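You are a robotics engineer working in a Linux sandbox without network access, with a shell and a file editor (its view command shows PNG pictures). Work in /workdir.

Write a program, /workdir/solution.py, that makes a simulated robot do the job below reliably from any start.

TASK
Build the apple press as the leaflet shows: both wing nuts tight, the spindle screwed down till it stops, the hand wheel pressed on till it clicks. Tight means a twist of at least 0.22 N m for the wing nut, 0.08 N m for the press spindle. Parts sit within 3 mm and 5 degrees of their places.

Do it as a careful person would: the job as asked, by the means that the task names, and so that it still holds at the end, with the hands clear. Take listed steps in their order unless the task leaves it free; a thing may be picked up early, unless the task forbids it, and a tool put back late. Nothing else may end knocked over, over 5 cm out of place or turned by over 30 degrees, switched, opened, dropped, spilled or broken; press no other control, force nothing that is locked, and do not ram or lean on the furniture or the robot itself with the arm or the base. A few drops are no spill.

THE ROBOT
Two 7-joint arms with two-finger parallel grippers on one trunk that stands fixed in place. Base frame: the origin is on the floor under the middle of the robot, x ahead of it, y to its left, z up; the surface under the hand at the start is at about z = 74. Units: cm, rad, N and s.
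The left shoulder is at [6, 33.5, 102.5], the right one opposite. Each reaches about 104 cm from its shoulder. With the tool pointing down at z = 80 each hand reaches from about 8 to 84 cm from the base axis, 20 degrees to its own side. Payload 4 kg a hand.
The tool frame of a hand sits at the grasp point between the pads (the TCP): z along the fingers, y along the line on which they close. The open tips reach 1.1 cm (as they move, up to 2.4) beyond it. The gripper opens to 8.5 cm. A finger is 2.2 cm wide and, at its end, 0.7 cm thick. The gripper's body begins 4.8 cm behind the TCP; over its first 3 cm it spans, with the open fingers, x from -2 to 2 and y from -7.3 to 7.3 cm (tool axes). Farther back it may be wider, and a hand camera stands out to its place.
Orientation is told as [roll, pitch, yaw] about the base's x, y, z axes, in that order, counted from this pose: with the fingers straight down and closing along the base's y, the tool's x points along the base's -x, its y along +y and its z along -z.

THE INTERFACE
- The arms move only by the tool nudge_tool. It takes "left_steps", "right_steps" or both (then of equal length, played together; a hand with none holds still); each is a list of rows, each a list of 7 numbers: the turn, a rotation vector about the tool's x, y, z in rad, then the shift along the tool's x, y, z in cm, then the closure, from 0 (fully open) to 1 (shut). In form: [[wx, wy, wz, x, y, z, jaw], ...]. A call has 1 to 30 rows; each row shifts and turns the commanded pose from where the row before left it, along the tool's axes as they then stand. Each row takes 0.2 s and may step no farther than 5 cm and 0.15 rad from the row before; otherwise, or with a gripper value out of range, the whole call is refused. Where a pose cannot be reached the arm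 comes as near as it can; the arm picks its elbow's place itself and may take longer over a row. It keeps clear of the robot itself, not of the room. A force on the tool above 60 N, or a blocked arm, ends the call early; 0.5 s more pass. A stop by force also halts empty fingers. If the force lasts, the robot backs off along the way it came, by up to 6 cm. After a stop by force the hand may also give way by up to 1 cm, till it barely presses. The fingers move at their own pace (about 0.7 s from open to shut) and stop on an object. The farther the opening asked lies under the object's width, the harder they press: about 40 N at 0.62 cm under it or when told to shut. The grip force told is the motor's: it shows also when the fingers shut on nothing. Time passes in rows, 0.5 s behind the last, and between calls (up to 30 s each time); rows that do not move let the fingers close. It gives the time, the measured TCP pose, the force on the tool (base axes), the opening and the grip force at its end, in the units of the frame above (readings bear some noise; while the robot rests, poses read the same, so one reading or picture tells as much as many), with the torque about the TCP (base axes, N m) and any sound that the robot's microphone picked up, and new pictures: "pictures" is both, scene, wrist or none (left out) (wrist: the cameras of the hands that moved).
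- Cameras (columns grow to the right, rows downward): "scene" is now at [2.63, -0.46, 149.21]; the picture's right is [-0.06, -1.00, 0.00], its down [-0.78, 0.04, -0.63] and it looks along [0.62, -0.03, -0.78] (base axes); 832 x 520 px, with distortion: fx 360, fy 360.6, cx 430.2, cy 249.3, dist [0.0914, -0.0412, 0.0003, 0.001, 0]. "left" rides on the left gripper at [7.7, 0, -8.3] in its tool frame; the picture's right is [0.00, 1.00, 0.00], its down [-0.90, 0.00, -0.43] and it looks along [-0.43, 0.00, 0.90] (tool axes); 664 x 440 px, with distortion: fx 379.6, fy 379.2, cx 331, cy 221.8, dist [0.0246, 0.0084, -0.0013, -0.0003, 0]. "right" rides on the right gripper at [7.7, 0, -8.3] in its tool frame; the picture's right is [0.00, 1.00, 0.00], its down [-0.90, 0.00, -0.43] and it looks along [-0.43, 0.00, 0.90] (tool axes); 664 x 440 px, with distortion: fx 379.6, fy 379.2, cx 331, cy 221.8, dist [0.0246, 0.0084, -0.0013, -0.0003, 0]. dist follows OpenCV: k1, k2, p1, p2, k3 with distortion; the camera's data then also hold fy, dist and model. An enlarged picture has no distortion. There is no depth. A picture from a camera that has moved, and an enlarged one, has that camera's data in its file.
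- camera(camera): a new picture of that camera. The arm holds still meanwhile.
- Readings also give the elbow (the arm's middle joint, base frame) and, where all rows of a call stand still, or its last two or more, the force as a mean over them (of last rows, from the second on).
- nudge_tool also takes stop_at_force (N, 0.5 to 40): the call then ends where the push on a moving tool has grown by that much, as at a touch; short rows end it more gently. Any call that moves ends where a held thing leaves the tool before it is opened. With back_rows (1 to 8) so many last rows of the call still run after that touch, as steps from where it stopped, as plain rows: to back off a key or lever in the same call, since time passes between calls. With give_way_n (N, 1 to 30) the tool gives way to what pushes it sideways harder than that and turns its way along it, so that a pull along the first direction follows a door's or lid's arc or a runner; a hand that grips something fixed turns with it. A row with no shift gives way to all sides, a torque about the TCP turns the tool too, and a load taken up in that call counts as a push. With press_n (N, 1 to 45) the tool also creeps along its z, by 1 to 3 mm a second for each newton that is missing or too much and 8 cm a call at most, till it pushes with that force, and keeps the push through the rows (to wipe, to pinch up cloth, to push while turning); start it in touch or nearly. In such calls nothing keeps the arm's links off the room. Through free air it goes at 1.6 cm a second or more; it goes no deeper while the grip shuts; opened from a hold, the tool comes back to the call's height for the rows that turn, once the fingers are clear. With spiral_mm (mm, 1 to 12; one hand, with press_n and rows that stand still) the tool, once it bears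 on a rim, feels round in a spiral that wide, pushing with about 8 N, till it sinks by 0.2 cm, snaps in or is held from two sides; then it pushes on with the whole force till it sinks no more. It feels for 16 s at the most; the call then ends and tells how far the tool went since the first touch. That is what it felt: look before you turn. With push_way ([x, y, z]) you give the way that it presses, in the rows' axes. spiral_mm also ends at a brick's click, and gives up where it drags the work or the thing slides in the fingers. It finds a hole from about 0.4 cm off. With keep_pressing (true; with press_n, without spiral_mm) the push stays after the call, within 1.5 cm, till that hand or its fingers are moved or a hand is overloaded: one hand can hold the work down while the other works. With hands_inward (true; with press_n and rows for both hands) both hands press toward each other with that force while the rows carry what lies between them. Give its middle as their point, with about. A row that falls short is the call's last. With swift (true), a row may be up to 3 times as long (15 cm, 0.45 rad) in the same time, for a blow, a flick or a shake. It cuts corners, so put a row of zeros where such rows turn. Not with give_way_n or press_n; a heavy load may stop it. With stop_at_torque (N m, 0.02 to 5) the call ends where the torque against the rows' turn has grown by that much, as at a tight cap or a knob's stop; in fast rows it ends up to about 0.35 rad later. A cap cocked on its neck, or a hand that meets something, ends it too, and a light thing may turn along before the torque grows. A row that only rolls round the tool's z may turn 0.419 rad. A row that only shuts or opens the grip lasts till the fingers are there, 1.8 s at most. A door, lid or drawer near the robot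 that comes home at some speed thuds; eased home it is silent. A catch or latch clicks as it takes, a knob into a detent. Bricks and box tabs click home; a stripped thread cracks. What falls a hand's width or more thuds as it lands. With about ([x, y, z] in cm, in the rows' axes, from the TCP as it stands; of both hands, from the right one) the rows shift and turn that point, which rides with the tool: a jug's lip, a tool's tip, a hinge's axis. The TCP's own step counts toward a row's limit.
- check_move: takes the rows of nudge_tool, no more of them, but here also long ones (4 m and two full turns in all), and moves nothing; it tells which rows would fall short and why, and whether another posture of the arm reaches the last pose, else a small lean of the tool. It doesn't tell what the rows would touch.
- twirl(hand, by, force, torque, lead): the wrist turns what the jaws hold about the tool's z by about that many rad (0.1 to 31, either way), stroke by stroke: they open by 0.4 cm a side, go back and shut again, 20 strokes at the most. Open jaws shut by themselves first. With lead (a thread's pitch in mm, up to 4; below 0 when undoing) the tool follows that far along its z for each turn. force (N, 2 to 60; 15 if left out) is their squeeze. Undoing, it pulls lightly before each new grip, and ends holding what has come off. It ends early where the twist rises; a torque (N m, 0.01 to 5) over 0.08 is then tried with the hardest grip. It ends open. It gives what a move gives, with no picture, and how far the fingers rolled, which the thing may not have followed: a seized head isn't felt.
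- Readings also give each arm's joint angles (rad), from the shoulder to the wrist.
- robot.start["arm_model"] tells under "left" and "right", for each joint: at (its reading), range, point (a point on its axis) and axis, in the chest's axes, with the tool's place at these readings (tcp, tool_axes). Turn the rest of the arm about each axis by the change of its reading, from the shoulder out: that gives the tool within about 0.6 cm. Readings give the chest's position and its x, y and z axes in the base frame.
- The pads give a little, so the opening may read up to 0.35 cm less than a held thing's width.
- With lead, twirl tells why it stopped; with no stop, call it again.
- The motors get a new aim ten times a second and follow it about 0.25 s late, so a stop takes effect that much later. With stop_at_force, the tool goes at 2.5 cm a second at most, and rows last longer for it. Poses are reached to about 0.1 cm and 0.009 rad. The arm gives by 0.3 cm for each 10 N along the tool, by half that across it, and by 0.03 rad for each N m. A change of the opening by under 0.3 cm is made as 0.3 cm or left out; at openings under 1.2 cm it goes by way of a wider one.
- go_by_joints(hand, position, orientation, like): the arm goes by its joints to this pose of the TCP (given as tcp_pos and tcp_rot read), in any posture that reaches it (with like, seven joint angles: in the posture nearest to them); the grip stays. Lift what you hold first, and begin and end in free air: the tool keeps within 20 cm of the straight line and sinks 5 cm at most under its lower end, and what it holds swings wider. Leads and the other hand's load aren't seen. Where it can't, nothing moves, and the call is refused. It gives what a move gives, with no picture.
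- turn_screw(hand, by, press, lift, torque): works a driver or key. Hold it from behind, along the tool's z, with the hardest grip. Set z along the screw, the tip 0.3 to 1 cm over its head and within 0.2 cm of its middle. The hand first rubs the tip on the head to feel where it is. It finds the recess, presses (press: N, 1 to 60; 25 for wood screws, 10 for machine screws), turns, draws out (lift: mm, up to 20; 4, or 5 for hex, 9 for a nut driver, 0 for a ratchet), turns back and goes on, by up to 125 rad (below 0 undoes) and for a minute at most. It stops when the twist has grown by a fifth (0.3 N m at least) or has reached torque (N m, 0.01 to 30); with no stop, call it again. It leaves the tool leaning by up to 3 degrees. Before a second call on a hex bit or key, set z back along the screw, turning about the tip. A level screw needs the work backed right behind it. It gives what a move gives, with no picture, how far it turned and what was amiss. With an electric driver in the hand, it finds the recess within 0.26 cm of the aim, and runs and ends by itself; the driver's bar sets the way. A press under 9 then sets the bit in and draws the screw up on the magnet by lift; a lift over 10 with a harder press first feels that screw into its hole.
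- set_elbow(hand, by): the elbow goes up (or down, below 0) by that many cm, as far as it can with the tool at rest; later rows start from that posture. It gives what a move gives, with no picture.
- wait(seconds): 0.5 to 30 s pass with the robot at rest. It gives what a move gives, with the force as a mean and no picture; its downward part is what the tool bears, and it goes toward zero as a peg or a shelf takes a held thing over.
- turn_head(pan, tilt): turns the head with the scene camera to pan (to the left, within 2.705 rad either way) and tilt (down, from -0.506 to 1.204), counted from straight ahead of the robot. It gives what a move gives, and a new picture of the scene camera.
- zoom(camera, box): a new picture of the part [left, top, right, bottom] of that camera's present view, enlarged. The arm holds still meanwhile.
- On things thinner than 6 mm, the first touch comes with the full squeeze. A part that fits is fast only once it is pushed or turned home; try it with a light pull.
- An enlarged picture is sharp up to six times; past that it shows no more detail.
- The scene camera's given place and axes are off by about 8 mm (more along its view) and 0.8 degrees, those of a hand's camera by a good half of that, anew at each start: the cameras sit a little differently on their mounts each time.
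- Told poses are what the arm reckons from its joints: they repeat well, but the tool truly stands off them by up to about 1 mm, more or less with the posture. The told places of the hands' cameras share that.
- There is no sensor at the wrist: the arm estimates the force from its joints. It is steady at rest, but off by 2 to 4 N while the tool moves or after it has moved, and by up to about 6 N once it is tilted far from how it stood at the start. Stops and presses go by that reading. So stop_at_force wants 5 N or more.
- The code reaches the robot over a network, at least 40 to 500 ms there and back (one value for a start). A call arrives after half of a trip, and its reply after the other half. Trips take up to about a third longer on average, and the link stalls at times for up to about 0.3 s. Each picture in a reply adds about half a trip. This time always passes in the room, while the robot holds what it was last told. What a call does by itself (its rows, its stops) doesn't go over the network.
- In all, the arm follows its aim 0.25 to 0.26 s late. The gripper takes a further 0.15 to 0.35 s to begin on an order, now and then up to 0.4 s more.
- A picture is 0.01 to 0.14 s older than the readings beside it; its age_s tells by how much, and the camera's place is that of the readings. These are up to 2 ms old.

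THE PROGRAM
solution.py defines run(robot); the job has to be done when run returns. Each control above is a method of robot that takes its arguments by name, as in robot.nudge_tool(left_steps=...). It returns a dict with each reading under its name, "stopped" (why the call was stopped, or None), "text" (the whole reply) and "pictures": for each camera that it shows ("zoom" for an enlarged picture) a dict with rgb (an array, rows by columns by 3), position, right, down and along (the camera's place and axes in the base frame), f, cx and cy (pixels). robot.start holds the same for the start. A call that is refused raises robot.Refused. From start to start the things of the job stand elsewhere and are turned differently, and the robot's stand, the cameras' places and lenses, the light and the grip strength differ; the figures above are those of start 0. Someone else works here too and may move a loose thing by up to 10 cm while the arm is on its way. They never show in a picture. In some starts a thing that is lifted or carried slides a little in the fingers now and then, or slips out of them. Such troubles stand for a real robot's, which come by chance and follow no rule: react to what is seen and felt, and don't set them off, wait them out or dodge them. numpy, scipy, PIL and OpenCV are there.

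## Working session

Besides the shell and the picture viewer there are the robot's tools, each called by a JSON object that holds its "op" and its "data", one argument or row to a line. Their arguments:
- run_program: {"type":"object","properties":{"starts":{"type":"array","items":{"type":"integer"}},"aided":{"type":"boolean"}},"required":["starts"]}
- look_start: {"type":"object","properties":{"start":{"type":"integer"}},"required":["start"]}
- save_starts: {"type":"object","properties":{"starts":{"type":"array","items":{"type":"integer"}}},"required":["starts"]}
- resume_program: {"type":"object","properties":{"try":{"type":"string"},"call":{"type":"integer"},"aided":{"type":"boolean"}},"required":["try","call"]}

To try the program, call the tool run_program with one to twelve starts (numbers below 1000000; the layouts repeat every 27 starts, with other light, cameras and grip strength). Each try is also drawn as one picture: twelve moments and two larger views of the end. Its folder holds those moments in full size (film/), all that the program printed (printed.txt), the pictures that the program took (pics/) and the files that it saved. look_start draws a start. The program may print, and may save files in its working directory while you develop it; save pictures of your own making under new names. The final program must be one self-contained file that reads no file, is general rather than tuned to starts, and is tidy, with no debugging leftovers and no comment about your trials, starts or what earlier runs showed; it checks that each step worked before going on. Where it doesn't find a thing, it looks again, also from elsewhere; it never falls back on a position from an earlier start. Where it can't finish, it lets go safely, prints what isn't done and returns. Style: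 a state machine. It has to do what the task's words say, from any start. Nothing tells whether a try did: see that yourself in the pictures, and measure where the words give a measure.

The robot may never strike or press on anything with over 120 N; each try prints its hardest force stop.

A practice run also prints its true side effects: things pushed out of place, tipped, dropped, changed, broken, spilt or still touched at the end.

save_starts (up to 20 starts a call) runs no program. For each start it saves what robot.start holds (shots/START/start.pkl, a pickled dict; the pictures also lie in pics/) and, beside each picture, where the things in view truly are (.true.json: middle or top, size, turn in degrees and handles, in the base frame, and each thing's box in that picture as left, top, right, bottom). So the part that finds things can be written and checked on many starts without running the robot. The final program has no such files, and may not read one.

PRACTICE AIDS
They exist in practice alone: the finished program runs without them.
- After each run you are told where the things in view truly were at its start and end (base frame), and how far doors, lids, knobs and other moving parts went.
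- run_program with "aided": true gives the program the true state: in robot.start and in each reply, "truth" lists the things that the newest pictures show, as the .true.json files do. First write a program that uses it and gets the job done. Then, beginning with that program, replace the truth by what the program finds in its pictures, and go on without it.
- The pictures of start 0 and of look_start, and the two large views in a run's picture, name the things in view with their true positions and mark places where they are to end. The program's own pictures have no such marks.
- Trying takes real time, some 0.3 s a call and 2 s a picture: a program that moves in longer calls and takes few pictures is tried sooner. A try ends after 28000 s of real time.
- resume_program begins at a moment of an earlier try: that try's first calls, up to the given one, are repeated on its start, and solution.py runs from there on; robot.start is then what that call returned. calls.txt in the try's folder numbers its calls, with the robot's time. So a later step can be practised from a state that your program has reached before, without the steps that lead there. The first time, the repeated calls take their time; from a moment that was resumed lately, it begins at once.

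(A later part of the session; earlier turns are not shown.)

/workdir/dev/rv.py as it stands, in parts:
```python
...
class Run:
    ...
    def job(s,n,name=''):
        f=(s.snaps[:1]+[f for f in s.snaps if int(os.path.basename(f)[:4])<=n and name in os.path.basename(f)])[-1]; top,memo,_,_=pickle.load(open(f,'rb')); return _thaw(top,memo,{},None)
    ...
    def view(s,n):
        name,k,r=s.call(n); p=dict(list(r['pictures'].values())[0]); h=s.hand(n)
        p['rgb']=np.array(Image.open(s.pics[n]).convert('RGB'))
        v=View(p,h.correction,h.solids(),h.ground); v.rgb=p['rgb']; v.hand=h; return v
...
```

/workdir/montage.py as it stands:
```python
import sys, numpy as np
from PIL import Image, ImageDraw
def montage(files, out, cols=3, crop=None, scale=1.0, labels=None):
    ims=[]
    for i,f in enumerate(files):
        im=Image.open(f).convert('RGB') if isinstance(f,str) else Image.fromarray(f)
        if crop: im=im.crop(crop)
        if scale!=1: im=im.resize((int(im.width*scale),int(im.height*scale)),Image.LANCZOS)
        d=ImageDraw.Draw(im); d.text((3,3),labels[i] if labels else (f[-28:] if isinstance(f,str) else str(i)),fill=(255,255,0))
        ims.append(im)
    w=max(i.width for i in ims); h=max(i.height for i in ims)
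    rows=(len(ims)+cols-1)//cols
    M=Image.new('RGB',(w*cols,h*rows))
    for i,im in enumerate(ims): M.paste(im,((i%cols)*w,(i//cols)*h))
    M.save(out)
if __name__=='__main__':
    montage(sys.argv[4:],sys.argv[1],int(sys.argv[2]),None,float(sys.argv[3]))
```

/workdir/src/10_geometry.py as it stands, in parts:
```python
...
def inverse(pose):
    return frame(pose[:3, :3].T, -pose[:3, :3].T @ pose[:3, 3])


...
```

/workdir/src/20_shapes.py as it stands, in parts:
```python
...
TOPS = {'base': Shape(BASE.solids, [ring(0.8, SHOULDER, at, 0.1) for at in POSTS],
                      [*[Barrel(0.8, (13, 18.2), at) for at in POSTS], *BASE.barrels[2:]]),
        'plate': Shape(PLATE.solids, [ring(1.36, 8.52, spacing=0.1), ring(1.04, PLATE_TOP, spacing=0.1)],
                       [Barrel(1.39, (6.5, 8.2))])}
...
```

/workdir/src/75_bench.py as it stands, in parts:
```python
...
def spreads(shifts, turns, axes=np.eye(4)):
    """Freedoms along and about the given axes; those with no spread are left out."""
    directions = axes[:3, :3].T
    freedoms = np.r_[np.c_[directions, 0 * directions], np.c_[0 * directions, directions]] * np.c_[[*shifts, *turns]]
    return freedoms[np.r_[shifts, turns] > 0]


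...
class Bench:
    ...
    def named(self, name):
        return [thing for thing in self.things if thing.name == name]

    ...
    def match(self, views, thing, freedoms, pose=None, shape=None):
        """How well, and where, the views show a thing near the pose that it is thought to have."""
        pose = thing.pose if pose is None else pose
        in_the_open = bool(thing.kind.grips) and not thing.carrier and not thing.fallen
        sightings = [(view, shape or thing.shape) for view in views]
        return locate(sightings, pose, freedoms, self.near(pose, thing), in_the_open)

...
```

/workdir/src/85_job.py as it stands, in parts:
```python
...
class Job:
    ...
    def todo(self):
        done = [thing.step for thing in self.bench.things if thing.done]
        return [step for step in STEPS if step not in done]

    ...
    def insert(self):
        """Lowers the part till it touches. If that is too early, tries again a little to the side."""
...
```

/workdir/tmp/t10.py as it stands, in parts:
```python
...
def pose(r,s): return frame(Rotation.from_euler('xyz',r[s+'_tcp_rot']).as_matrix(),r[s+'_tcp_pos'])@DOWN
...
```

```bash
cd /workdir && ls runs/037_start142/dbg | grep jpg | awk -F. '$1>=378 && $1<=520' | tr '\n' ' '; python3 - <<'E'
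import cv2,numpy as np
d='runs/037_start142/dbg/'
import os
fs=[f for f in ('0430','0433','0478','0481','0488','0490') if os.path.exists(d+f+'.jpg')]
ims=[cv2.resize(cv2.imread(d+f+'.jpg'),(664,440)) for f in fs]
for f,i in zip(fs,ims): cv2.putText(i,f,(5,20),0,0.7,(255,255,255),2)
while len(ims)%2: ims.append(ims[0]*0)
cv2.imwrite('tmp/a.png',np.vstack([np.hstack(ims[k:k+2]) for k in range(0,len(ims),2)]))
E
```

```text
0378.jpg 0380.jpg 0382.jpg 0385.jpg 0388.jpg 0395.jpg 0397.jpg 0400.jpg 0403.jpg 0410.jpg 0412.jpg 0415.jpg 0418.jpg 0425.jpg 0427.jpg 0430.jpg 0433.jpg 0440.jpg 0442.jpg 0445.jpg 0448.jpg 0457.jpg 0459.jpg 0463.jpg 0466.jpg 0473.jpg 0475.jpg 0478.jpg 0481.jpg 0488.jpg 0490.jpg 0494.jpg 0497.jpg 0503.jpg 0517.jpg 0519.jpg 
```

View /workdir/tmp/a.png

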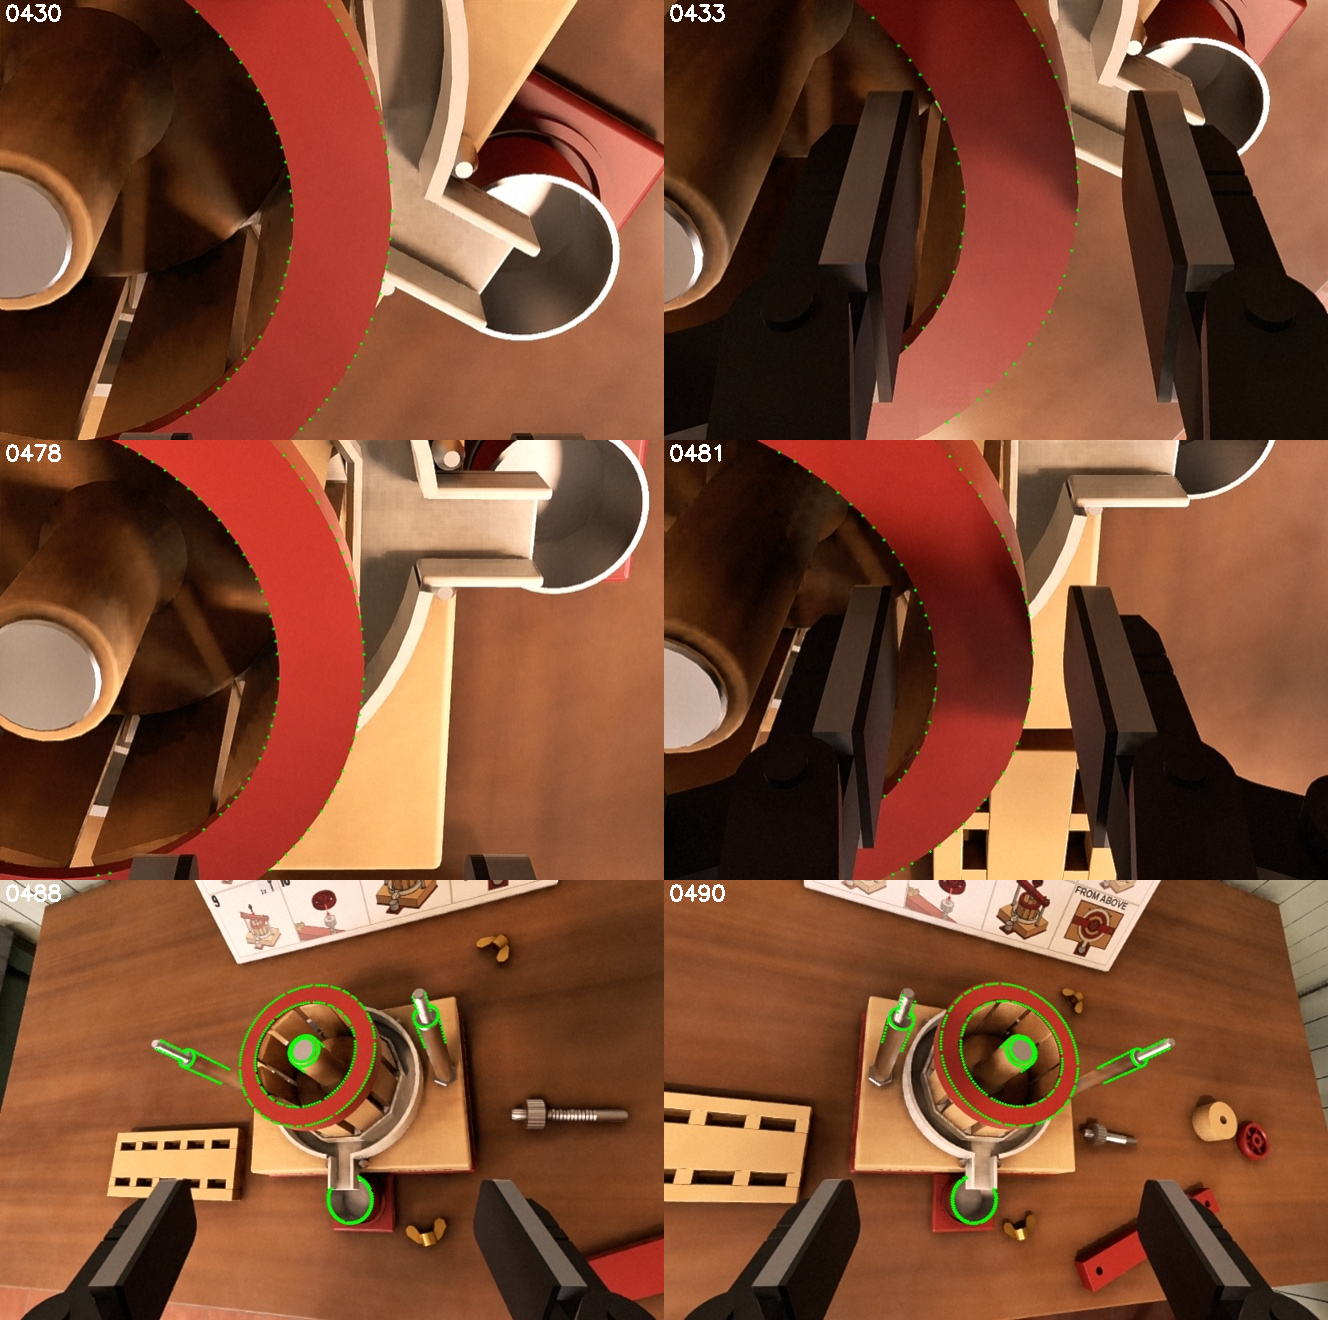

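```bash
cd /workdir && cat runs/032_start124/printed.txt | head -20; ls runs/032_start124 runs/035_start140; cat tmp/t34.py; ls runs | tr '\n' ' '; cat dev/sv.py; cat build.py
```

```text
The apple press is built.
runs/032_start124:
calls.txt
dbg
film
film.png
log.txt
pics
printed.txt
rec.pkl
solution.py

runs/035_start140:
calls.txt
film
film.png
pics
printed.txt
solution.py
"""review views: offsets against the posts"""
import sys; sys.path.insert(0,'/workdir/dev')
from rv import *
np.set_printoptions(precision=2,suppress=True)
TOPS=Shape(BASE.solids,[ring(0.8, SHOULDER, at,spacing=0.1) for at in POSTS],[*[Barrel(0.8,(13,18.2),at) for at in POSTS],*[Barrel(0.39,(18.6,21.5),at) for at in POSTS]])
STEM=Shape(PLATE.solids,[ring(1.36,8.52,spacing=0.1),ring(1.04,PLATE_TOP,spacing=0.1)],[Barrel(1.39,(6.5,8.2))])
TRUE={114:((-.1,.1),(-.1,.1)),115:((.2,0),(.3,0)),116:((.1,0),(9,9)),117:((.1,-.2),(.2,-.3)),118:((.1,.1),(.1,0)),119:((.1,.2),(.1,.1)),120:((.1,0),(.3,-.1)),121:((.1,-.1),(.2,-.1))}
ims=[]
for d in sorted(sum((glob.glob('/workdir/runs/%s*'%a) for a in sys.argv[1:]),[])):
    name=os.path.basename(d); R=Run(name); ns=[int(os.path.basename(f)[:4]) for f in R.snaps]
    for f in [f for f in R.snaps if 'review' in f]:
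        n=int(os.path.basename(f)[:4]); j=R.job(n,'review'); n1=min(m for m in ns if m>n); V=[R.view(k) for k in sorted(R.pics) if n<k<=n1]; b=j.bench
        if not j.todo(): continue
        base,hoop,plate=(b.named(k)[0] for k in('base','hoop','plate')); out=''
        for W in (V,V[:1],V[1:]):
          m=locate([(v,TOPS) for v in W],base.pose,spreads((0.2,0.2,0.1*(len(W)>1)),(0,0,0.005)),b.near(base.pose,base)); ch=m.pose@inverse(base.pose); out+='\n   posts %.2f %d %s'%(m.support,m.count,(m.pose-base.pose)[:3,3])
          for t,s in ((hoop,HOOP),(plate,STEM)):
            q=locate([(v,s) for v in W],ch@t.pose,spreads((0.2,0.2,0.03*(len(W)>1)),(0,0,0)),b.near(t.pose,t)); out+=' %s %.2f %d %s'%(t.name[0],q.support,q.count,(q.pose-ch@t.pose)[:3,3])
            if len(W)>1 and t is plate:
              for v in W:
                im=v.rgb.copy()
                for S,P,o in ((TOPS,m.pose,base),(STEM,q.pose,plate)):
                  for u in v.project(v.outline(S,P,b.near(P,o))[0]): cv2.circle(im,(int(u[0]*16),int(u[1]*16)),8,(0,255,255),-1,cv2.LINE_AA,4)
                ims.append(im)
        print(name[-3:],n,TRUE.get(int(name.split('start')[1])),out,flush=True)
show(ims[:4],2,1.0)
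001_start0 003_start0 004_start0 005_start1 005_start2 005_start3 005_start7 007_start0 008_start0 008_start7 009_start0 010_start1 010_start10 010_start12 010_start15 010_start16 010_start20 010_start23 010_start25 010_start3 010_start4 010_start5 010_start7 011_start10 012_start10 012_start15 013_start10 014_start1 014_start12 014_start16 014_start23 014_start4 014_start5 015_start5 016_start5 017_start5 018_start5 019_start5 020_start12 020_start23 020_start25 020_start5 021_start0 021_start11 021_start13 021_start2 021_start3 021_start6 021_start8 021_start9 022_start14 022_start17 022_start18 022_start19 022_start21 022_start22 023_start100 023_start101 023_start102 023_start103 023_start104 023_start105 024_start200 024_start201 024_start202 024_start203 024_start204 024_start205 025_start203 026_start203 027_start106 027_start107 027_start108 027_start109 027_start110 027_start111 027_start112 027_start113 028_start0 028_start10 028_start109 028_start112 028_start15 028_start16 028_start7 029_start114 029_start115 029_start116 029_start117 029_start118 029_start119 029_start120 029_start121 030_start117 031_start115 032_start122 032_start123 032_start124 032_start125 032_start126 032_start127 032_start128 032_start129 033_start130 033_start131 033_start132 033_start133 033_start134 033_start135 033_start136 033_start137 033_start138 033_start139 034_start133 035_start140 035_start141 035_start142 035_start143 035_start144 035_start145 035_start146 035_start147 035_start148 035_start155 036_start148 037_start142 037_start148 038_start118 038_start122 038_start124 038_start126 038_start142 039_start142 import sys,pickle,time,json,glob; sys.path[:0]=['/workdir/tmp','/workdir/dev','/workdir']
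from sol import *
from montage import montage
np.set_printoptions(precision=3,suppress=True,linewidth=170)
LEVEL=np.eye(6)[[0,1,5]]
STARTS=(0,1,3,4,5,7,10,12,15,16,20,23,25)
def survey(s):
    S=pickle.load(open(glob.glob(f'/workdir/runs/0[01][09]_start{s}/survey.pkl')[0],'rb')); f,l=hand_solids(8.5); V=[]
    for h,p,T in S['views']:
        v=View(p,S['corr'][h],[x.moved(T) for x in f+l]); v.rgb=p['rgb']; V.append(v)
    return V
def overlay(v,items,rgb=None,r=0.7):
    im=(v.rgb if rgb is None else rgb).copy()
    for shape,pose,others in items:
        for u in v.project(v.outline(shape,pose,others)[0]): cv2.circle(im,(int(u[0]*16),int(u[1]*16)),int(r*16),(0,255,255),-1,cv2.LINE_AA,4)
    return im
def mosaic(V,z=75,cell=0.2,low=(38,-75),high=(105,75)):
    g=np.stack(np.meshgrid(np.arange(high[1],low[1],-cell),np.arange(high[0],low[0],-cell))[::-1],-1); P=np.dstack([g,np.full(g.shape[:2],z)])
    out=np.zeros(P.shape,np.uint8); best=np.zeros(P.shape[:2])
    for v in V:
        w=v.shows(P.reshape(-1,3)).reshape(best.shape)*unit(v.eye-P)[...,2]; m=w>best; out[m]=sample(v.rgb,v.project(P))[m]; best=np.maximum(best,w)
    return out
from ld import load
_P=None
def close(n):
    global _P
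    _P=_P or load('004_start0'); p=_P[n]; h=p['hand']
    c={'right':[-0.0018,-0.0045,-0.0044,-0.512,-0.12,0.05],'left':[-0.0155,-0.0015,-0.0013,-0.25,-0.12,0.0]}[h]
    T=frame(Rotation.from_euler('xyz',p['last'][h+'_tcp_rot']).as_matrix(),p['last'][h+'_tcp_pos'])@DOWN; f,l=hand_solids(8.5)
    v=View(p,shift(c[3:])@turn(c[:3]),[x.moved(T) for x in f+l]); v.rgb=p['rgb']; return v
from scipy.optimize import least_squares
def measure(cases,build,par,free,spans=(0.25,0.15,0.1,0.06,0.05),dof=LEVEL,quiet=False):
    """cases: list of [views, pose]; build(par)->Shape (same point count!)"""
    par=dict(par); nf=len(free); K=len(dof); x=np.r_[[par[k] for k in free],np.zeros(K*len(cases))]
    def un(x): q=dict(par); q.update(zip(free,x[:nf])); return q
    def pose(x,i): return displace(cases[i][1],x[nf+K*i:nf+K*i+K]@dof)
    for sp in spans:
        sh=build(un(x)); obs=[]
        for i,(V,_) in enumerate(cases):
            T=pose(x,i)
            for v in V:
                e=moved(sh.outline(apply(inverse(T),v.eye)),T); m=v.shows(e[:,:3],sh.placed(T))
                if m.sum()<5: continue
                u=v.project(e[m,:3]); t=unit(v.project(e[m,:3]+.01*e[m,3:])-u); n=np.c_[-t[:,1],t[:,0]]
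                o,c=v.nearest_edges(u,n,max(1.5,sp*v.scale(T[:3,3]))); obs.append((i,v,m,u+n*o[:,None],n,c))
        def res(x):
            s=build(un(x)); R=[]
            for i,v,m,e,n,c in obs:
                T=pose(x,i); R.append(((v.project(apply(T,s.outline(apply(inverse(T),v.eye))[m,:3]))-e)*n).sum(1)*c)
            return np.concatenate(R+[(x-x0)*0.5])
        x0=x.copy(); x=least_squares(res,x,loss='cauchy',f_scale=0.6,max_nfev=8).x
    par=un(x); r=res(x)
    if not quiet: print({k:round(float(par[k]),3) for k in free},'med %.2f'%np.median(np.abs(r[r!=0])))
    return par,[pose(x,i) for i in range(len(cases))]
def Ring(r,z,at=(0,0),n=60,gap=0.):
    a=gap+(2*pi-2*gap)*(np.arange(n)+.5)/n; return np.c_[at[0]+r*np.cos(a),at[1]+r*np.sin(a),np.full(n,z),-np.sin(a),np.cos(a),0*a]
def Seg(a,b,n=10):
    a,b=np.array(a,float),np.array(b,float); return np.c_[a+(b-a)*((np.arange(n)[:,None]+.5)/n),np.tile(unit(b-a),(n,1))]
def Rect(xs,ys,z,n=20):
    c=[(xs[i],ys[j],z) for i,j in ((0,0),(1,0),(1,1),(0,1),(0,0))]; return np.vstack([Seg(a,b,n) for a,b in zip(c,c[1:])])
class Sh(Shape):
    def __init__(s,solids,edges,barrels=()): s.solids=list(solids); s.edges=np.vstack(edges); s.barrels=list(barrels); s.marks=[]
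    def outline(s,eye):
        L=[s.edges]
        for b in s.barrels:
            t=eye[:2]-b.at; sp=acos(min(1,abs(b.radius)/hypot(*t)))
            for side in (-1,1):
                f=(*b.at,0)+b.radius*heading(atan2(t[1],t[0])+side*sp); L.append(Seg(f+Z*b.zs[0],f+Z*b.zs[1],12))
        return np.vstack(L)
"""python3 build.py [dev files...] [X.snap] [--lib|--final] -> solution.py (dev hook unless --final); tmp/sol.py for import"""
import sys,glob,base64,zlib
args=[a for a in sys.argv[1:] if not a.startswith('--')]
src=''.join(open(f).read() for f in sorted(glob.glob('/workdir/src/*.py')))
open('/workdir/tmp/sol.py','w').write(src)
def piece(f): return '_SNAP=globals().get("_SNAP",[])+[%r]\n'%base64.b64encode(zlib.compress(open(f,'rb').read())) if f.endswith('.snap') else open(f).read()
if '--lib' not in sys.argv:
    out=src if '--final' in sys.argv else src+''.join('\n\n'+piece(f) for f in args)+'\n\n'+open('/workdir/dev/hook.py').read()
    open('/workdir/solution.py','w').write(out)
```

```bash
cd /workdir && cat tmp/pm.py; cat dev/brief.py; cat tmp/hunt.sh; cat tmp/t20.py | head -40; cat src/70_plans.py
```

```text
import sys,os,glob,json; sys.path[:0]=['/workdir/dev','/workdir/tmp']
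import numpy as np, cv2
from PIL import Image
def pics(d):
    L=[l.split() for l in open(d+'/calls.txt') if l[0].isdigit()]
    P=[l for l in L if l[3] in('zoom','camera')]
    fs=sorted(glob.glob(d+'/pics/*.png'),key=lambda f:int(os.path.basename(f).split('_')[0]))[-len(P):]
    return L,[(int(p[0].rstrip(':')),float(p[1]),p[3],f) for p,f in zip(P,fs)]
def sheet(items,out='/workdir/tmp/a.png',cols=4,w=320):
    ims=[]
    for c,t,k,f in items:
        im=np.array(Image.open(f).convert('RGB')); h=int(w*440/664)
        s=min(w/im.shape[1],h/im.shape[0]); im=cv2.resize(im,None,fx=s,fy=s,interpolation=cv2.INTER_AREA)
        o=np.zeros((h,w,3),np.uint8); o[:im.shape[0],:im.shape[1]]=im[:h,:w]
        cv2.putText(o,f'{c} {t:.0f}s',(2,12),0,0.45,(0,255,255),1); ims.append(o)
    while len(ims)%cols: ims.append(0*ims[0])
    Image.fromarray(np.vstack([np.hstack(ims[i:i+cols]) for i in range(0,len(ims),cols)])).save(out)
if __name__=='__main__':
    L,P=pics(glob.glob('/workdir/runs/'+sys.argv[1])[0]); a,b=int(sys.argv[2]),int(sys.argv[3])
    sel=[p for p in P if a<=p[0]<=b]; print(len(sel))
    sheet(sel[:int(os.environ.get('N',24))],cols=int(os.environ.get('C',4)),w=int(os.environ.get('W',320)))
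import sys,glob,re
# one line per move; python3 dev/brief.py NNN[_startS] [from call] [to call]
lo,hi=[int(a) for a in sys.argv[2:4]]+[0,10**6][len(sys.argv[2:4]):]
for d in sorted(glob.glob('/workdir/runs/%s*'%sys.argv[1])):
    print('#',d.split('/')[-1]); line=''; best={}
    for l in open(d+'/log.txt'):
        l=re.sub(' +',' ',l.strip()).replace('[ ','[').replace(' ]',']'); l=re.sub(r'(\d\.\d\d)\d',r'\1',l); n=l.split(']')[0][1:].split(' ')[0]; t=l.split('] ',1)[-1]
        if n.isdigit() and not lo<=int(n)<=hi: continue
        if t.startswith('== PLAN'): print(line); w=t.split(); line='%s %s%s %s'%(n,w[3][:3],'*' if 'STAGE' in t else '',[x for x in w if x in('left','right')][0][0].upper())+'/'.join(t.split('lean ')[1].split()[:2]); fast=0
        elif t.startswith('match'):
            w=t.split()
            if not globals().get('fast'): line+=' %s%s'%(w[1][0],w[3][1:])
        elif t.startswith('reach'): fast=1; line+=' {'+' '.join(t.split()[1:4])+'}'
        elif t.startswith('turn'): line+=' %.2f'%float(t.split(']')[0].split()[-1])
        elif t.startswith('twist') or t.startswith('<nudge_tool> hardest press'): pass
        elif t.startswith('truth'): line+=' T'+t[t.index('['):t.index(']')+1]+'t'+t.split('tilt ')[1].split()[0]
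        elif t.startswith('insert d'): line+=' i%.2f'%float(t.split(']')[0].split()[-1])
        elif t.startswith('swing'): line+=' ~'+t.split()[3]
        elif t.startswith(('find','grasp','insert','survey','cpu','choose','END','>> recover')) or 'FORCE' in t and 'heard' not in t: pass
        elif 'torque' in t: line+=' tq'
        elif 'held thing left' in t and globals().get('fast'): line+=' hl'
        else: line+=' |'+n+' '+t.replace('; the commanded pose is now the measured one','')[:130]
    print(line)
cd /workdir; export OMP_NUM_THREADS=1 OPENBLAS_NUM_THREADS=1
python3 tmp/t20.py 022_start14 022_start17 022_start18 021_start13 021_start2 > tmp/h1.txt 2>&1 &
python3 tmp/t20.py 022_start19 022_start21 022_start22 021_start3 021_start9 > tmp/h2.txt 2>&1; wait
cat tmp/h1.txt tmp/h2.txt | python3 -c "
import sys,re,math
out=[]
for l in sys.stdin:
    w=l.split(); m=re.search(r'err \[([^\]]*)\]',l); e=math.hypot(*map(float,m.group(1).split())) if m else -1
    g=re.search(r'good (\S+?)\(',l); b=re.search(r'bad (\S+?)\(',l)
    if len(w)<5 or not b: print(l.strip()); continue
    out.append('%s:%s %s %s %s %s/%s'%(w[0][5:],w[1],w[2][:3],w[4][:4],'ok' if 0<=e<0.6 else 'NONE' if e<0 else 'WRONG',g.group(1) if g else '-',b.group(1)))
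print(' | '.join(out))"
"""all searches after drops of the given runs, against truth"""
import sys; sys.path.insert(0,'/workdir/dev')
from rv import *
import re
NAME={'stave':'stave','cup':'cup','pan':'pan','hoop':'hoop','plate':'plate','beam':'beam','nut':'nut','spindle':'spindle','wheel':'wheel'}
for a in sys.argv[1:]:
  name,*only=a.split(':'); R=Run(name); ns=[int(os.path.basename(f)[:4]) for f in R.snaps]
  drops=[int(l[1:].split()[0]) for l in open(R.d+'/log.txt') if 'TROUBLE in carry' in l]
  for n0 in [int(x) for x in only] or drops:
    fs=[f for f in R.snaps if 'search' in f and n0<=int(os.path.basename(f)[:4])<n0+4]
    if not fs: continue
    n=int(os.path.basename(fs[0])[:4]); j=R.job(n,'search'); n1=min(m for m in ns if m>n); V=[R.view(k) for k in sorted(R.pics) if n<k<=n1]
    th=j.thing; b=j.bench; x,y=th.skin().mean(0)[:2]; ch=Chart(V,(x-22,y-22),(x+22,y+22),0.2); sol.TRACE.clear(); t=time.time()
    T=[q for k in sorted(R.pics) if n<k<=n1 for q in R.call(k)[2].get('truth',[]) if th.name in q['name'] and not (th.name=='pan' and 'juice pan' not in q['name'])]
    T=[q for q in T if all(np.linalg.norm(q['centre']-centre(o,o.pose))>0.9 for o in b.named(th.name) if o is not th)]
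    be=b.hunt(ch,th,j.seats(th)); tr=sorted(sol.TRACE,key=lambda e:-e[0])
    err=lambda P:min([np.linalg.norm(q['centre']-centre(th,P)) for q in T] or [99])
    good=[e for e in tr if err(e[2].pose)<1]; bad=[e for e in tr if err(e[2].pose)>=1]; s='None'
    if be:
        th.settle(*be); q=min(T,key=lambda q:np.linalg.norm(q['centre']-centre(th,th.pose))) if T else None
        s='%s %s tilt %.0f'%('SEAT' if be.carrier else 'askew' if th.fallen else 'rest',centre(th,th.pose).round(1),np.degrees(acos(min(1,th.pose[2,2]))))+(' err %s t%d'%((q['centre']-centre(th,th.pose)).round(2),q['tilt']) if q else '')
    f=lambda L:' '.join('%.2f(%.1f s%.2f)'%(e[0],e[1],e[2].support) for e in L[:1])
    print(name[4:],n0,th.name,len(V),s,'| good',f(good),'| bad',f(bad),'d%.0f'%min([hypot(*(q['centre'][:2]-np.array([x,y]))) for q in T] or [99]),'' if good or not T else 'T %s %d'%(T[-1]['centre'],T[-1]['tilt']),'%.0fs'%(time.time()-t),flush=True)


# ------------------------------------------------------------------------------- planning

Goal = namedtuple('Goal', 'anchor offsets rise entry mate final', defaults=[None, False])
Plan = namedtuple('Plan', 'cost thing twin hand grip goal offset')
LEAST_ROOM, GOOD_ROOM = 0.08, 0.5
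BACK_OFF = 3.0
DETOUR, SHUN = 3.0, 1.5
STROKE = 1.6


def backed(tools, length):
    return tools @ shift(-Z * length)


class Holds:
    """What it costs to hold a part: a row for each hand and grip, a column for each pose.

    The way gives the poses that a hand passes, from those in which it holds the part.
    The costs begin as those of the arm's posture. Tight places are added where a plan needs to know.
    """

    def __init__(self, rows, poses, obstacles, way):
        self.rows, self.obstacles = rows, obstacles
        self.ways = np.stack(way(poses @ np.array([grip.tool for _, grip in rows])[:, None]), 2)
        lean, slant = (np.arccos(np.clip(-(self.ways[:, :, 0] @ eye)[..., 2, 2], -1, 1)) for eye in (np.eye(4), CAMERA))
        self.costs = np.where(lean < 1.25, 0.4 * lean ** 2 + 1.5 * np.maximum(slant - 0.5, 0) ** 2, np.inf)
        for (hand, grip), costs, ways in zip(rows, self.costs, self.ways):
            upright = costs < np.inf
            if upright.any():
                costs[upright] += hand.strain(ways[upright]).reshape(upright.sum(), -1).max(1) + grip.cost / 2
        self.checked = np.zeros(self.costs.shape, bool)

    def holds(self, row, column):
        """Tells whether a cost is final. If it was not, it is so afterwards."""
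        if self.checked[row, column]:
            return True
        (hand, grip), room = self.rows[row], GOOD_ROOM
        for tool, gap in itertools.product(self.ways[row, column], (grip.width + grip.spare, grip.width)):
            room = hand.room(tool, gap, self.obstacles, room) if room >= LEAST_ROOM else room
        self.costs[row, column] += 2 * (1 - room / GOOD_ROOM) ** 2 if room >= LEAST_ROOM else np.inf
        self.checked[row, column] = True
        return False

    def best(self, row):
        """The least final cost of a row, and its column."""
        while self.costs[row].min() < np.inf and not self.holds(row, self.costs[row].argmin()):
            pass
        return self.costs[row].min(), self.costs[row].argmin()

    def cheapest(self):
        """The least final cost of all, with its row and column."""
        while True:
            row, column = np.unravel_index(self.costs.argmin(), self.costs.shape)
            if self.costs[row, column] == np.inf or self.holds(row, column):
                return self.costs[row, column], row, column

    def usable(self):
        return [row for row in range(len(self.rows)) if self.best(row)[0] < np.inf]


def options(hands, grips, rough=True):
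    return [(hand, grip) for hand in hands for grip in grips if rough or not grip.rough]


def grabs(thing, obstacles):
    """Rough grips from above that shut on whatever bit of a part lies between the fingers, and have room."""
    skin = np.vstack([solid.surface(0.25) for solid in thing.solids()])
    spots, middle, grips = skin[skin[:, 2] > TABLE + 0.55], skin.mean(0), []
    for closing in map(heading, fan(24, pi)):
        side = np.cross(closing, Z)
        for spot in spots[np.unique(np.round(spots @ np.c_[side, 0.7 * Z] / 0.7), axis=0, return_index=True)[1]]:
            for grip in pinches(spot, closing, min(0.8, spot[2] - TABLE - 0.2), 0.0, 0.8, range(-52, 53, 13)):
                x, y, z = apply(inverse(grip.tool), skin).T
                inset = np.minimum(PAD - np.abs(x), tip(0.0) - z)
                touched, held = y[inset > -0.1], y[inset > 0.3]
                if len(held) and np.ptp(touched) < FULL_GAP - 1:
                    width = np.ptp(touched) + 0.2
                    tool = grip.tool @ shift((0, (touched.min() + touched.max()) / 2, tip(0.0) - tip(width)))
                    cost = 1 + 4 * (np.ptp(touched) - np.ptp(held)) + 0.4 * abs((spot - middle) @ side)
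                    grips.append(grip._replace(tool=tool, width=width, cost=cost + 2 * (held.size < 20), rough=True))
    roomy = (grip for grip in sorted(grips, key=lambda grip: grip.cost)
             if hand_room(grip.tool, grip.width + grip.spare, obstacles, GOOD_ROOM) > LEAST_ROOM)
    return [grip._replace(tool=inverse(thing.pose) @ grip.tool) for grip in itertools.islice(roomy, 400)]


def fetches(rows, poses, obstacles):
    return Holds(rows, poses, obstacles,
                 lambda held: [held, backed(held, 1.2), backed(held, BACK_OFF), lifted(held, LIFT)])


def takes(rows, thing, obstacles):
    """The costs of taking a part where it is; grips that have failed on it cost more."""
    take = fetches(rows, thing.pose @ thing.twins(), obstacles)
    for costs, (hand, grip) in zip(take.costs, rows):
        costs += SHUN * sum(hand is other and angle(grip.tool, tool) < 0.15 for other, tool in thing.shunned)
    return take


def puts(rows, goal, obstacles):
    rows = [(hand, grip._replace(tool=lifted(grip.tool, grip.drop))) for hand, grip in rows]
    return Holds(rows, goal.anchor.pose @ goal.offsets, obstacles,
                 lambda held: [held, lifted(held, goal.rise), lifted(held, goal.rise / 2), backed(held, BACK_OFF)])


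def make_plan(cost, thing, take, row, goal, column):
    return Plan(cost, thing, thing.twins()[take.best(row)[1]], *take.rows[row], goal, goal.offsets[column])


def plan_direct(rows, thing, goal, obstacles, limit=np.inf):
    """The best way to take a part straight to its goal, if there is one that costs less than limit."""
    if not rows or not len(goal.offsets):
        return None
    take, put = takes(rows, thing, obstacles), puts(rows, goal, obstacles)
    while True:
        totals = take.costs.min(1) + put.costs.min(1)
        row = totals.argmin()
        if totals[row] >= limit:
            return None
        if take.holds(row, take.costs[row].argmin()) and put.holds(row, put.costs[row].argmin()):
            return make_plan(totals[row], thing, take, row, goal, put.costs[row].argmin())


def plan_detour(hands, thing, grips, stage, goal, now, later, limit=np.inf):
    """The best way to put a part down at one of the stage's places, from where it can later go to its goal."""
    if not grips or not len(stage.offsets) or not len(goal.offsets):
        return None
    rough, fine = options(hands, grips), options(hands, thing.kind.grips, not goal.final)
    take, put = takes(rough, thing, now), puts(fine, goal, later)
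    firsts, seconds = take.usable(), put.usable()
    if not firsts or not seconds:
        return None
    places = stage.anchor.pose @ stage.offsets
    twins = twins_at(thing.kind, places[0])
    leave = puts([rough[row] for row in firsts], stage, now)
    fetch = fetches([fine[row] for row in seconds], (places[:, None] @ twins).reshape(-1, 4, 4), later)
    while True:
        there = leave.costs + take.costs.min(1)[firsts, None]
        onward = (fetch.costs + put.costs.min(1)[seconds, None]).reshape(len(seconds), len(places), len(twins))
        totals = DETOUR + there.min(0) + onward.min((0, 2))
        place = totals.argmin()
        if totals[place] >= limit:
            return None
        first, (second, twin) = there[:, place].argmin(), divmod(onward[:, place].argmin(), len(twins))
        if leave.holds(first, place) and fetch.holds(second, place * len(twins) + twin):
            return make_plan(totals[place], thing, take, firsts[first], stage, place)


def plan_pointing(hands, point, gap, hover):
    """The hand that leans least with its finger tips at a point, and its pose hovering above that."""
    for lean, hand in itertools.product(np.radians(range(35)), hands):
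        out = unit((point - hand.shoulder) * (1, 1, 0))
        pose = shift(point + Z * hover) @ turn(np.cross(out, Z) * lean) @ turn(Z * (atan2(out[1], out[0]) + pi)) @ DOWN
        pose = backed(pose, tip(gap))
        if np.linalg.norm(hand.wrist(pose) - hand.shoulder) < hand.LONGEST - 0.8:
            return hand, pose
    raise Trouble('the press is out of reach')


def plan_strokes(hands, spindle, obstacles):
    """The hand that best turns the spindle by its knurl, and the tool's pose at the middle of a stroke."""
    def way(held):
        return [turn(Z * STROKE * share, spindle.pose[:3, 3]) @ held for share in (0, -0.5, 0.5, -0.25, 0.25)]

    rows = options(hands, pinches(KNURL_MIDDLE, X, 0.9, KNURL_WIDTH, 1.0))
    holds = Holds(rows, spindle.pose @ spins(24), obstacles, lambda held: [*way(held), backed(held, BACK_OFF)])
    cost, row, column = holds.cheapest()
    if cost == np.inf:
        raise Trouble('the spindle is out of reach')
    return rows[row][0], holds.ways[row, column, 0]
```

```bash
cd /workdir && python3 build.py --lib && cat > tmp/v1.py <<'E'
"""review views: joint vs per-view"""
import sys; sys.path.insert(0,'/workdir/dev')
from rv import *
np.set_printoptions(precision=2,suppress=True,sign='+',floatmode='fixed')
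TRUE={114:((-.1,.1),(-.1,.1)),115:((.2,0),(.3,0)),116:((.1,0),(9,9)),117:((.1,-.2),(.2,-.3)),118:((.1,.1),(.1,0)),119:((.1,.2),(.1,.1)),120:((.1,0),(.3,-.1)),121:((.1,-.1),(.2,-.1))}
for d in sorted(sum((glob.glob('/workdir/runs/%s*'%a) for a in sys.argv[1:]),[])):
    name=os.path.basename(d); R=Run(name); ns=[int(os.path.basename(f)[:4]) for f in R.snaps]
    for f in [f for f in R.snaps if 'review' in f]:
        n=int(os.path.basename(f)[:4]); j=R.job(n,'review'); n1=min(m for m in ns if m>n); V=[R.view(k) for k in sorted(R.pics) if n<k<=n1]; b=j.bench
        if not j.todo() or len(V)<2: continue
        base,hoop,plate=(b.named(k)[0] for k in('base','hoop','plate')); out=''
        def g(W,t,sp,z,pose=None):
            return b.match(W,t,spreads((sp,sp,z),(0,0,0.005*(t is base))),pose,TOPS.get(t.name))
        for W,z0,z1 in ((V,0.1,0.1),(V[:1],0.1,0),(V[1:],0.1,0)):
          m=g(W,base,0.3,z0); ch=m.pose@inverse(base.pose); out+=' | b%.2f z%+.2f'%(m.support,(m.pose-base.pose)[2,3])
          for t in (hoop,plate):
            q=g(W,t,0.2,z1,ch@t.pose); out+=' %s%.2f %s'%(t.name[0],q.support,(q.pose-ch@t.pose)[:2,3])
        print(name[-3:],n,TRUE.get(int(name.split('start')[1]),''),out,flush=True)
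E
export OMP_NUM_THREADS=1 OPENBLAS_NUM_THREADS=1; (python3 tmp/v1.py 029 > tmp/o1.txt 2>&1 &  python3 tmp/v1.py 037 032_start124 > tmp/o2.txt 2>&1; wait); cat tmp/o1.txt tmp/o2.txt
```

```text
114 357 ((-0.1, 0.1), (-0.1, 0.1))  | b0.71 z-0.20 h0.81 [-0.10 +0.09] p0.85 [-0.12 +0.10] | b0.80 z-0.18 h0.93 [-0.06 +0.12] p0.84 [-0.11 +0.10] | b0.68 z-0.08 h0.94 [-0.04 +0.08] p0.82 [-0.11 +0.09]
114 383 ((-0.1, 0.1), (-0.1, 0.1))  | b0.72 z-0.11 h0.93 [-0.09 +0.11] p0.81 [-0.14 +0.10] | b0.79 z-0.13 h0.93 [-0.05 +0.13] p0.88 [-0.11 +0.12] | b0.68 z-0.11 h0.93 [-0.04 +0.08] p0.90 [-0.13 +0.12]
115 352 ((0.2, 0), (0.3, 0))  | b0.71 z-0.08 h0.96 [+0.14 -0.03] p0.81 [+0.26 -0.06] | b0.78 z-0.04 h0.95 [+0.18 -0.01] p0.85 [+0.28 -0.04] | b0.69 z-0.12 h0.97 [+0.21 -0.02] p0.81 [+0.35 -0.09]
116 309 ((0.1, 0), (9, 9))  | b0.73 z-0.10 h0.91 [+0.13 -0.04] p0.85 [+0.33 -0.07] | b0.85 z-0.12 h0.94 [+0.17 -0.00] p0.91 [+0.32 -0.06] | b0.63 z-0.04 h0.92 [+0.18 -0.03] p0.82 [+0.36 -0.06]
116 323 ((0.1, 0), (9, 9))  | b0.71 z-0.05 h0.93 [+0.12 -0.04] p0.88 [+0.10 -0.04] | b0.83 z-0.12 h0.93 [+0.17 +0.00] p0.90 [+0.13 -0.01] | b0.62 z-0.03 h0.91 [+0.18 -0.03] p0.86 [+0.13 -0.01]
117 303 ((0.1, -0.2), (0.2, -0.3))  | b0.77 z-0.09 h0.96 [+0.07 -0.14] p0.86 [+0.20 -0.27] | b0.81 z-0.04 h0.94 [+0.14 -0.13] p0.85 [+0.23 -0.24] | b0.74 z-0.08 h0.95 [+0.13 -0.17] p0.87 [+0.28 -0.31]
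118 332 ((0.1, 0.1), (0.1, 0))  | b0.71 z-0.11 h0.80 [+0.05 +0.03] p0.84 [+0.08 -0.00] | b0.80 z-0.07 h0.74 [+0.09 +0.05] p0.92 [+0.11 +0.01] | b0.69 z-0.02 h0.81 [+0.10 +0.02] p0.82 [+0.13 +0.01]
119 307 ((0.1, 0.2), (0.1, 0.1))  | b0.70 z-0.11 h0.95 [+0.07 +0.09] p0.89 [+0.11 -0.02] | b0.79 z-0.19 h0.95 [+0.10 +0.13] p0.90 [+0.13 +0.00] | b0.70 z-0.17 h0.97 [+0.12 +0.10] p0.87 [+0.16 +0.02]
120 304 ((0.1, 0), (0.3, -0.1))  | b0.68 z-0.07 h0.95 [+0.15 -0.07] p0.76 [+0.25 -0.14] | b0.77 z-0.05 h0.94 [+0.19 -0.05] p0.81 [+0.29 -0.12] | b0.68 z-0.14 h0.93 [+0.20 -0.09] p0.82 [+0.26 -0.14]
121 347 ((0.1, -0.1), (0.2, -0.1))  | b0.73 z-0.08 h0.91 [+0.13 -0.14] p0.84 [+0.13 -0.15] | b0.77 z-0.16 h0.90 [+0.17 -0.06] p0.83 [+0.14 -0.14] | b0.79 z-0.09 h0.76 [+0.21 -0.10] p0.71 [+0.14 -0.10]
124 365   | b0.75 z-0.13 h0.92 [+0.23 -0.08] p0.78 [+0.35 -0.15] | b0.87 z-0.07 h0.84 [+0.27 -0.06] p0.89 [+0.39 -0.13] | b0.66 z-0.18 h0.76 [+0.17 -0.06] p0.82 [+0.23 -0.08]
124 380   | b0.72 z-0.12 h0.90 [+0.21 +0.11] p0.80 [+0.34 -0.14] | b0.86 z-0.04 h0.88 [+0.26 +0.12] p0.83 [+0.38 -0.14] | b0.67 z-0.12 h0.91 [+0.29 +0.05] p0.80 [+0.36 -0.15]
124 395   | b0.72 z-0.14 h0.94 [+0.29 +0.22] p0.88 [+0.36 -0.13] | b0.85 z-0.08 h0.91 [+0.33 +0.24] p0.91 [+0.40 -0.13] | b0.66 z-0.16 h0.80 [+0.22 +0.21] p0.92 [+0.26 -0.10]
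124 411   | b0.72 z-0.09 h0.92 [+0.10 -0.01] p0.82 [+0.33 -0.14] | b0.85 z-0.05 h0.89 [+0.15 +0.01] p0.90 [+0.37 -0.13] | b0.65 z-0.15 h0.85 [+0.09 +0.02] p0.72 [+0.28 -0.13]
124 427   | b0.71 z-0.12 h0.91 [+0.11 +0.01] p0.83 [+0.07 +0.08] | b0.84 z-0.05 h0.78 [+0.14 +0.01] p0.91 [+0.12 +0.10] | b0.63 z-0.16 h0.77 [+0.05 +0.01] p0.87 [-0.03 +0.11]
142 378   | b0.59 z-0.30 h0.62 [+0.16 -0.02] p0.80 [+0.26 +0.01] | b0.81 z-0.30 h0.94 [+0.27 -0.07] p0.90 [+0.26 -0.06] | b0.63 z-0.34 h0.90 [+0.12 -0.05] p0.76 [+0.18 -0.07]
142 393   | b0.54 z-0.31 h0.63 [+0.15 -0.19] p0.76 [-0.08 -0.09] | b0.80 z-0.29 h0.94 [+0.26 -0.07] p0.76 [-0.04 +0.02] | b0.65 z-0.30 h0.94 [+0.11 -0.07] p0.83 [-0.15 +0.02]
142 408   | b0.52 z-0.29 h0.66 [+0.14 -0.00] p0.74 [-0.10 -0.14] | b0.81 z-0.34 h0.92 [+0.25 +0.16] p0.86 [-0.06 +0.01] | b0.65 z-0.28 h0.87 [+0.10 +0.16] p0.73 [-0.15 -0.02]
142 423   | b0.52 z-0.28 h0.75 [+0.31 +0.22] p0.68 [+0.23 +0.16] | b0.84 z-0.33 h0.92 [+0.24 +0.16] p0.83 [+0.08 +0.07] | b0.63 z-0.25 h0.92 [+0.11 +0.16] p0.77 [-0.01 +0.08]
142 438   | b0.50 z-0.19 h0.63 [-0.23 -0.28] p0.63 [-0.18 -0.24] | b0.71 z-0.08 h0.94 [-0.06 -0.10] p0.85 [-0.02 -0.06] | b0.68 z-0.22 h0.84 [-0.12 +0.05] p0.73 [-0.01 +0.05]
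142 453   | b0.47 z-0.09 h0.61 [+0.04 -0.17] p0.57 [-0.18 -0.25] | b0.68 z-0.14 h0.94 [+0.23 +0.05] p0.81 [-0.03 -0.05] | b0.62 z-0.10 h0.62 [+0.15 +0.17] p0.76 [+0.02 +0.07]
142 471   | b0.52 z-0.20 h0.69 [+0.37 +0.07] p0.63 [+0.03 -0.04] | b0.72 z-0.09 h0.94 [+0.46 +0.22] p0.82 [-0.02 -0.03] | b0.66 z-0.22 h0.86 [+0.37 +0.29] p0.80 [-0.03 +0.05]
142 486   | b0.61 z-0.37 h0.76 [+0.06 +0.46] p0.73 [-0.00 +0.08] | b0.83 z-0.32 h0.93 [+0.21 +0.51] p0.85 [+0.07 +0.08] | b0.64 z-0.23 h0.73 [+0.07 +0.45] p0.77 [-0.00 +0.06]
142 557   | b0.02 z-0.03 h0.06 [+0.19 +0.14] p0.09 [-0.15 -0.11] | b0.01 z-0.00 h0.06 [-0.06 +0.00] p0.14 [+0.07 -0.08] | b0.02 z-0.03 h0.06 [+0.25 +0.02] p0.22 [-0.45 +0.12]
148 310   | b0.72 z-0.10 h0.94 [+0.21 -0.06] p0.74 [+0.22 -0.16] | b0.82 z-0.12 h0.91 [+0.25 -0.02] p0.76 [+0.27 -0.12] | b0.63 z-0.07 h0.77 [+0.26 -0.04] p0.81 [+0.29 -0.20]
148 325   | b0.66 z-0.04 h0.85 [-0.12 +0.19] p0.70 [+0.18 -0.16] | b0.79 z-0.13 h0.92 [-0.05 +0.24] p0.84 [+0.23 -0.14] | b0.66 z-0.03 h0.75 [-0.05 +0.20] p0.79 [+0.30 -0.21]
148 340   | b0.72 z-0.09 h0.91 [+0.16 +0.03] p0.76 [+0.21 -0.16] | b0.80 z-0.12 h0.89 [+0.21 +0.07] p0.75 [+0.25 -0.12] | b0.65 z-0.05 h0.75 [+0.21 +0.04] p0.80 [+0.31 -0.20]
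148 355   | b0.75 z-0.11 h0.92 [+0.17 +0.03] p0.78 [+0.05 -0.06] | b0.82 z-0.14 h0.92 [+0.22 +0.08] p0.89 [+0.07 -0.03] | b0.69 z-0.06 h0.80 [+0.21 +0.04] p0.77 [+0.16 -0.10]
```

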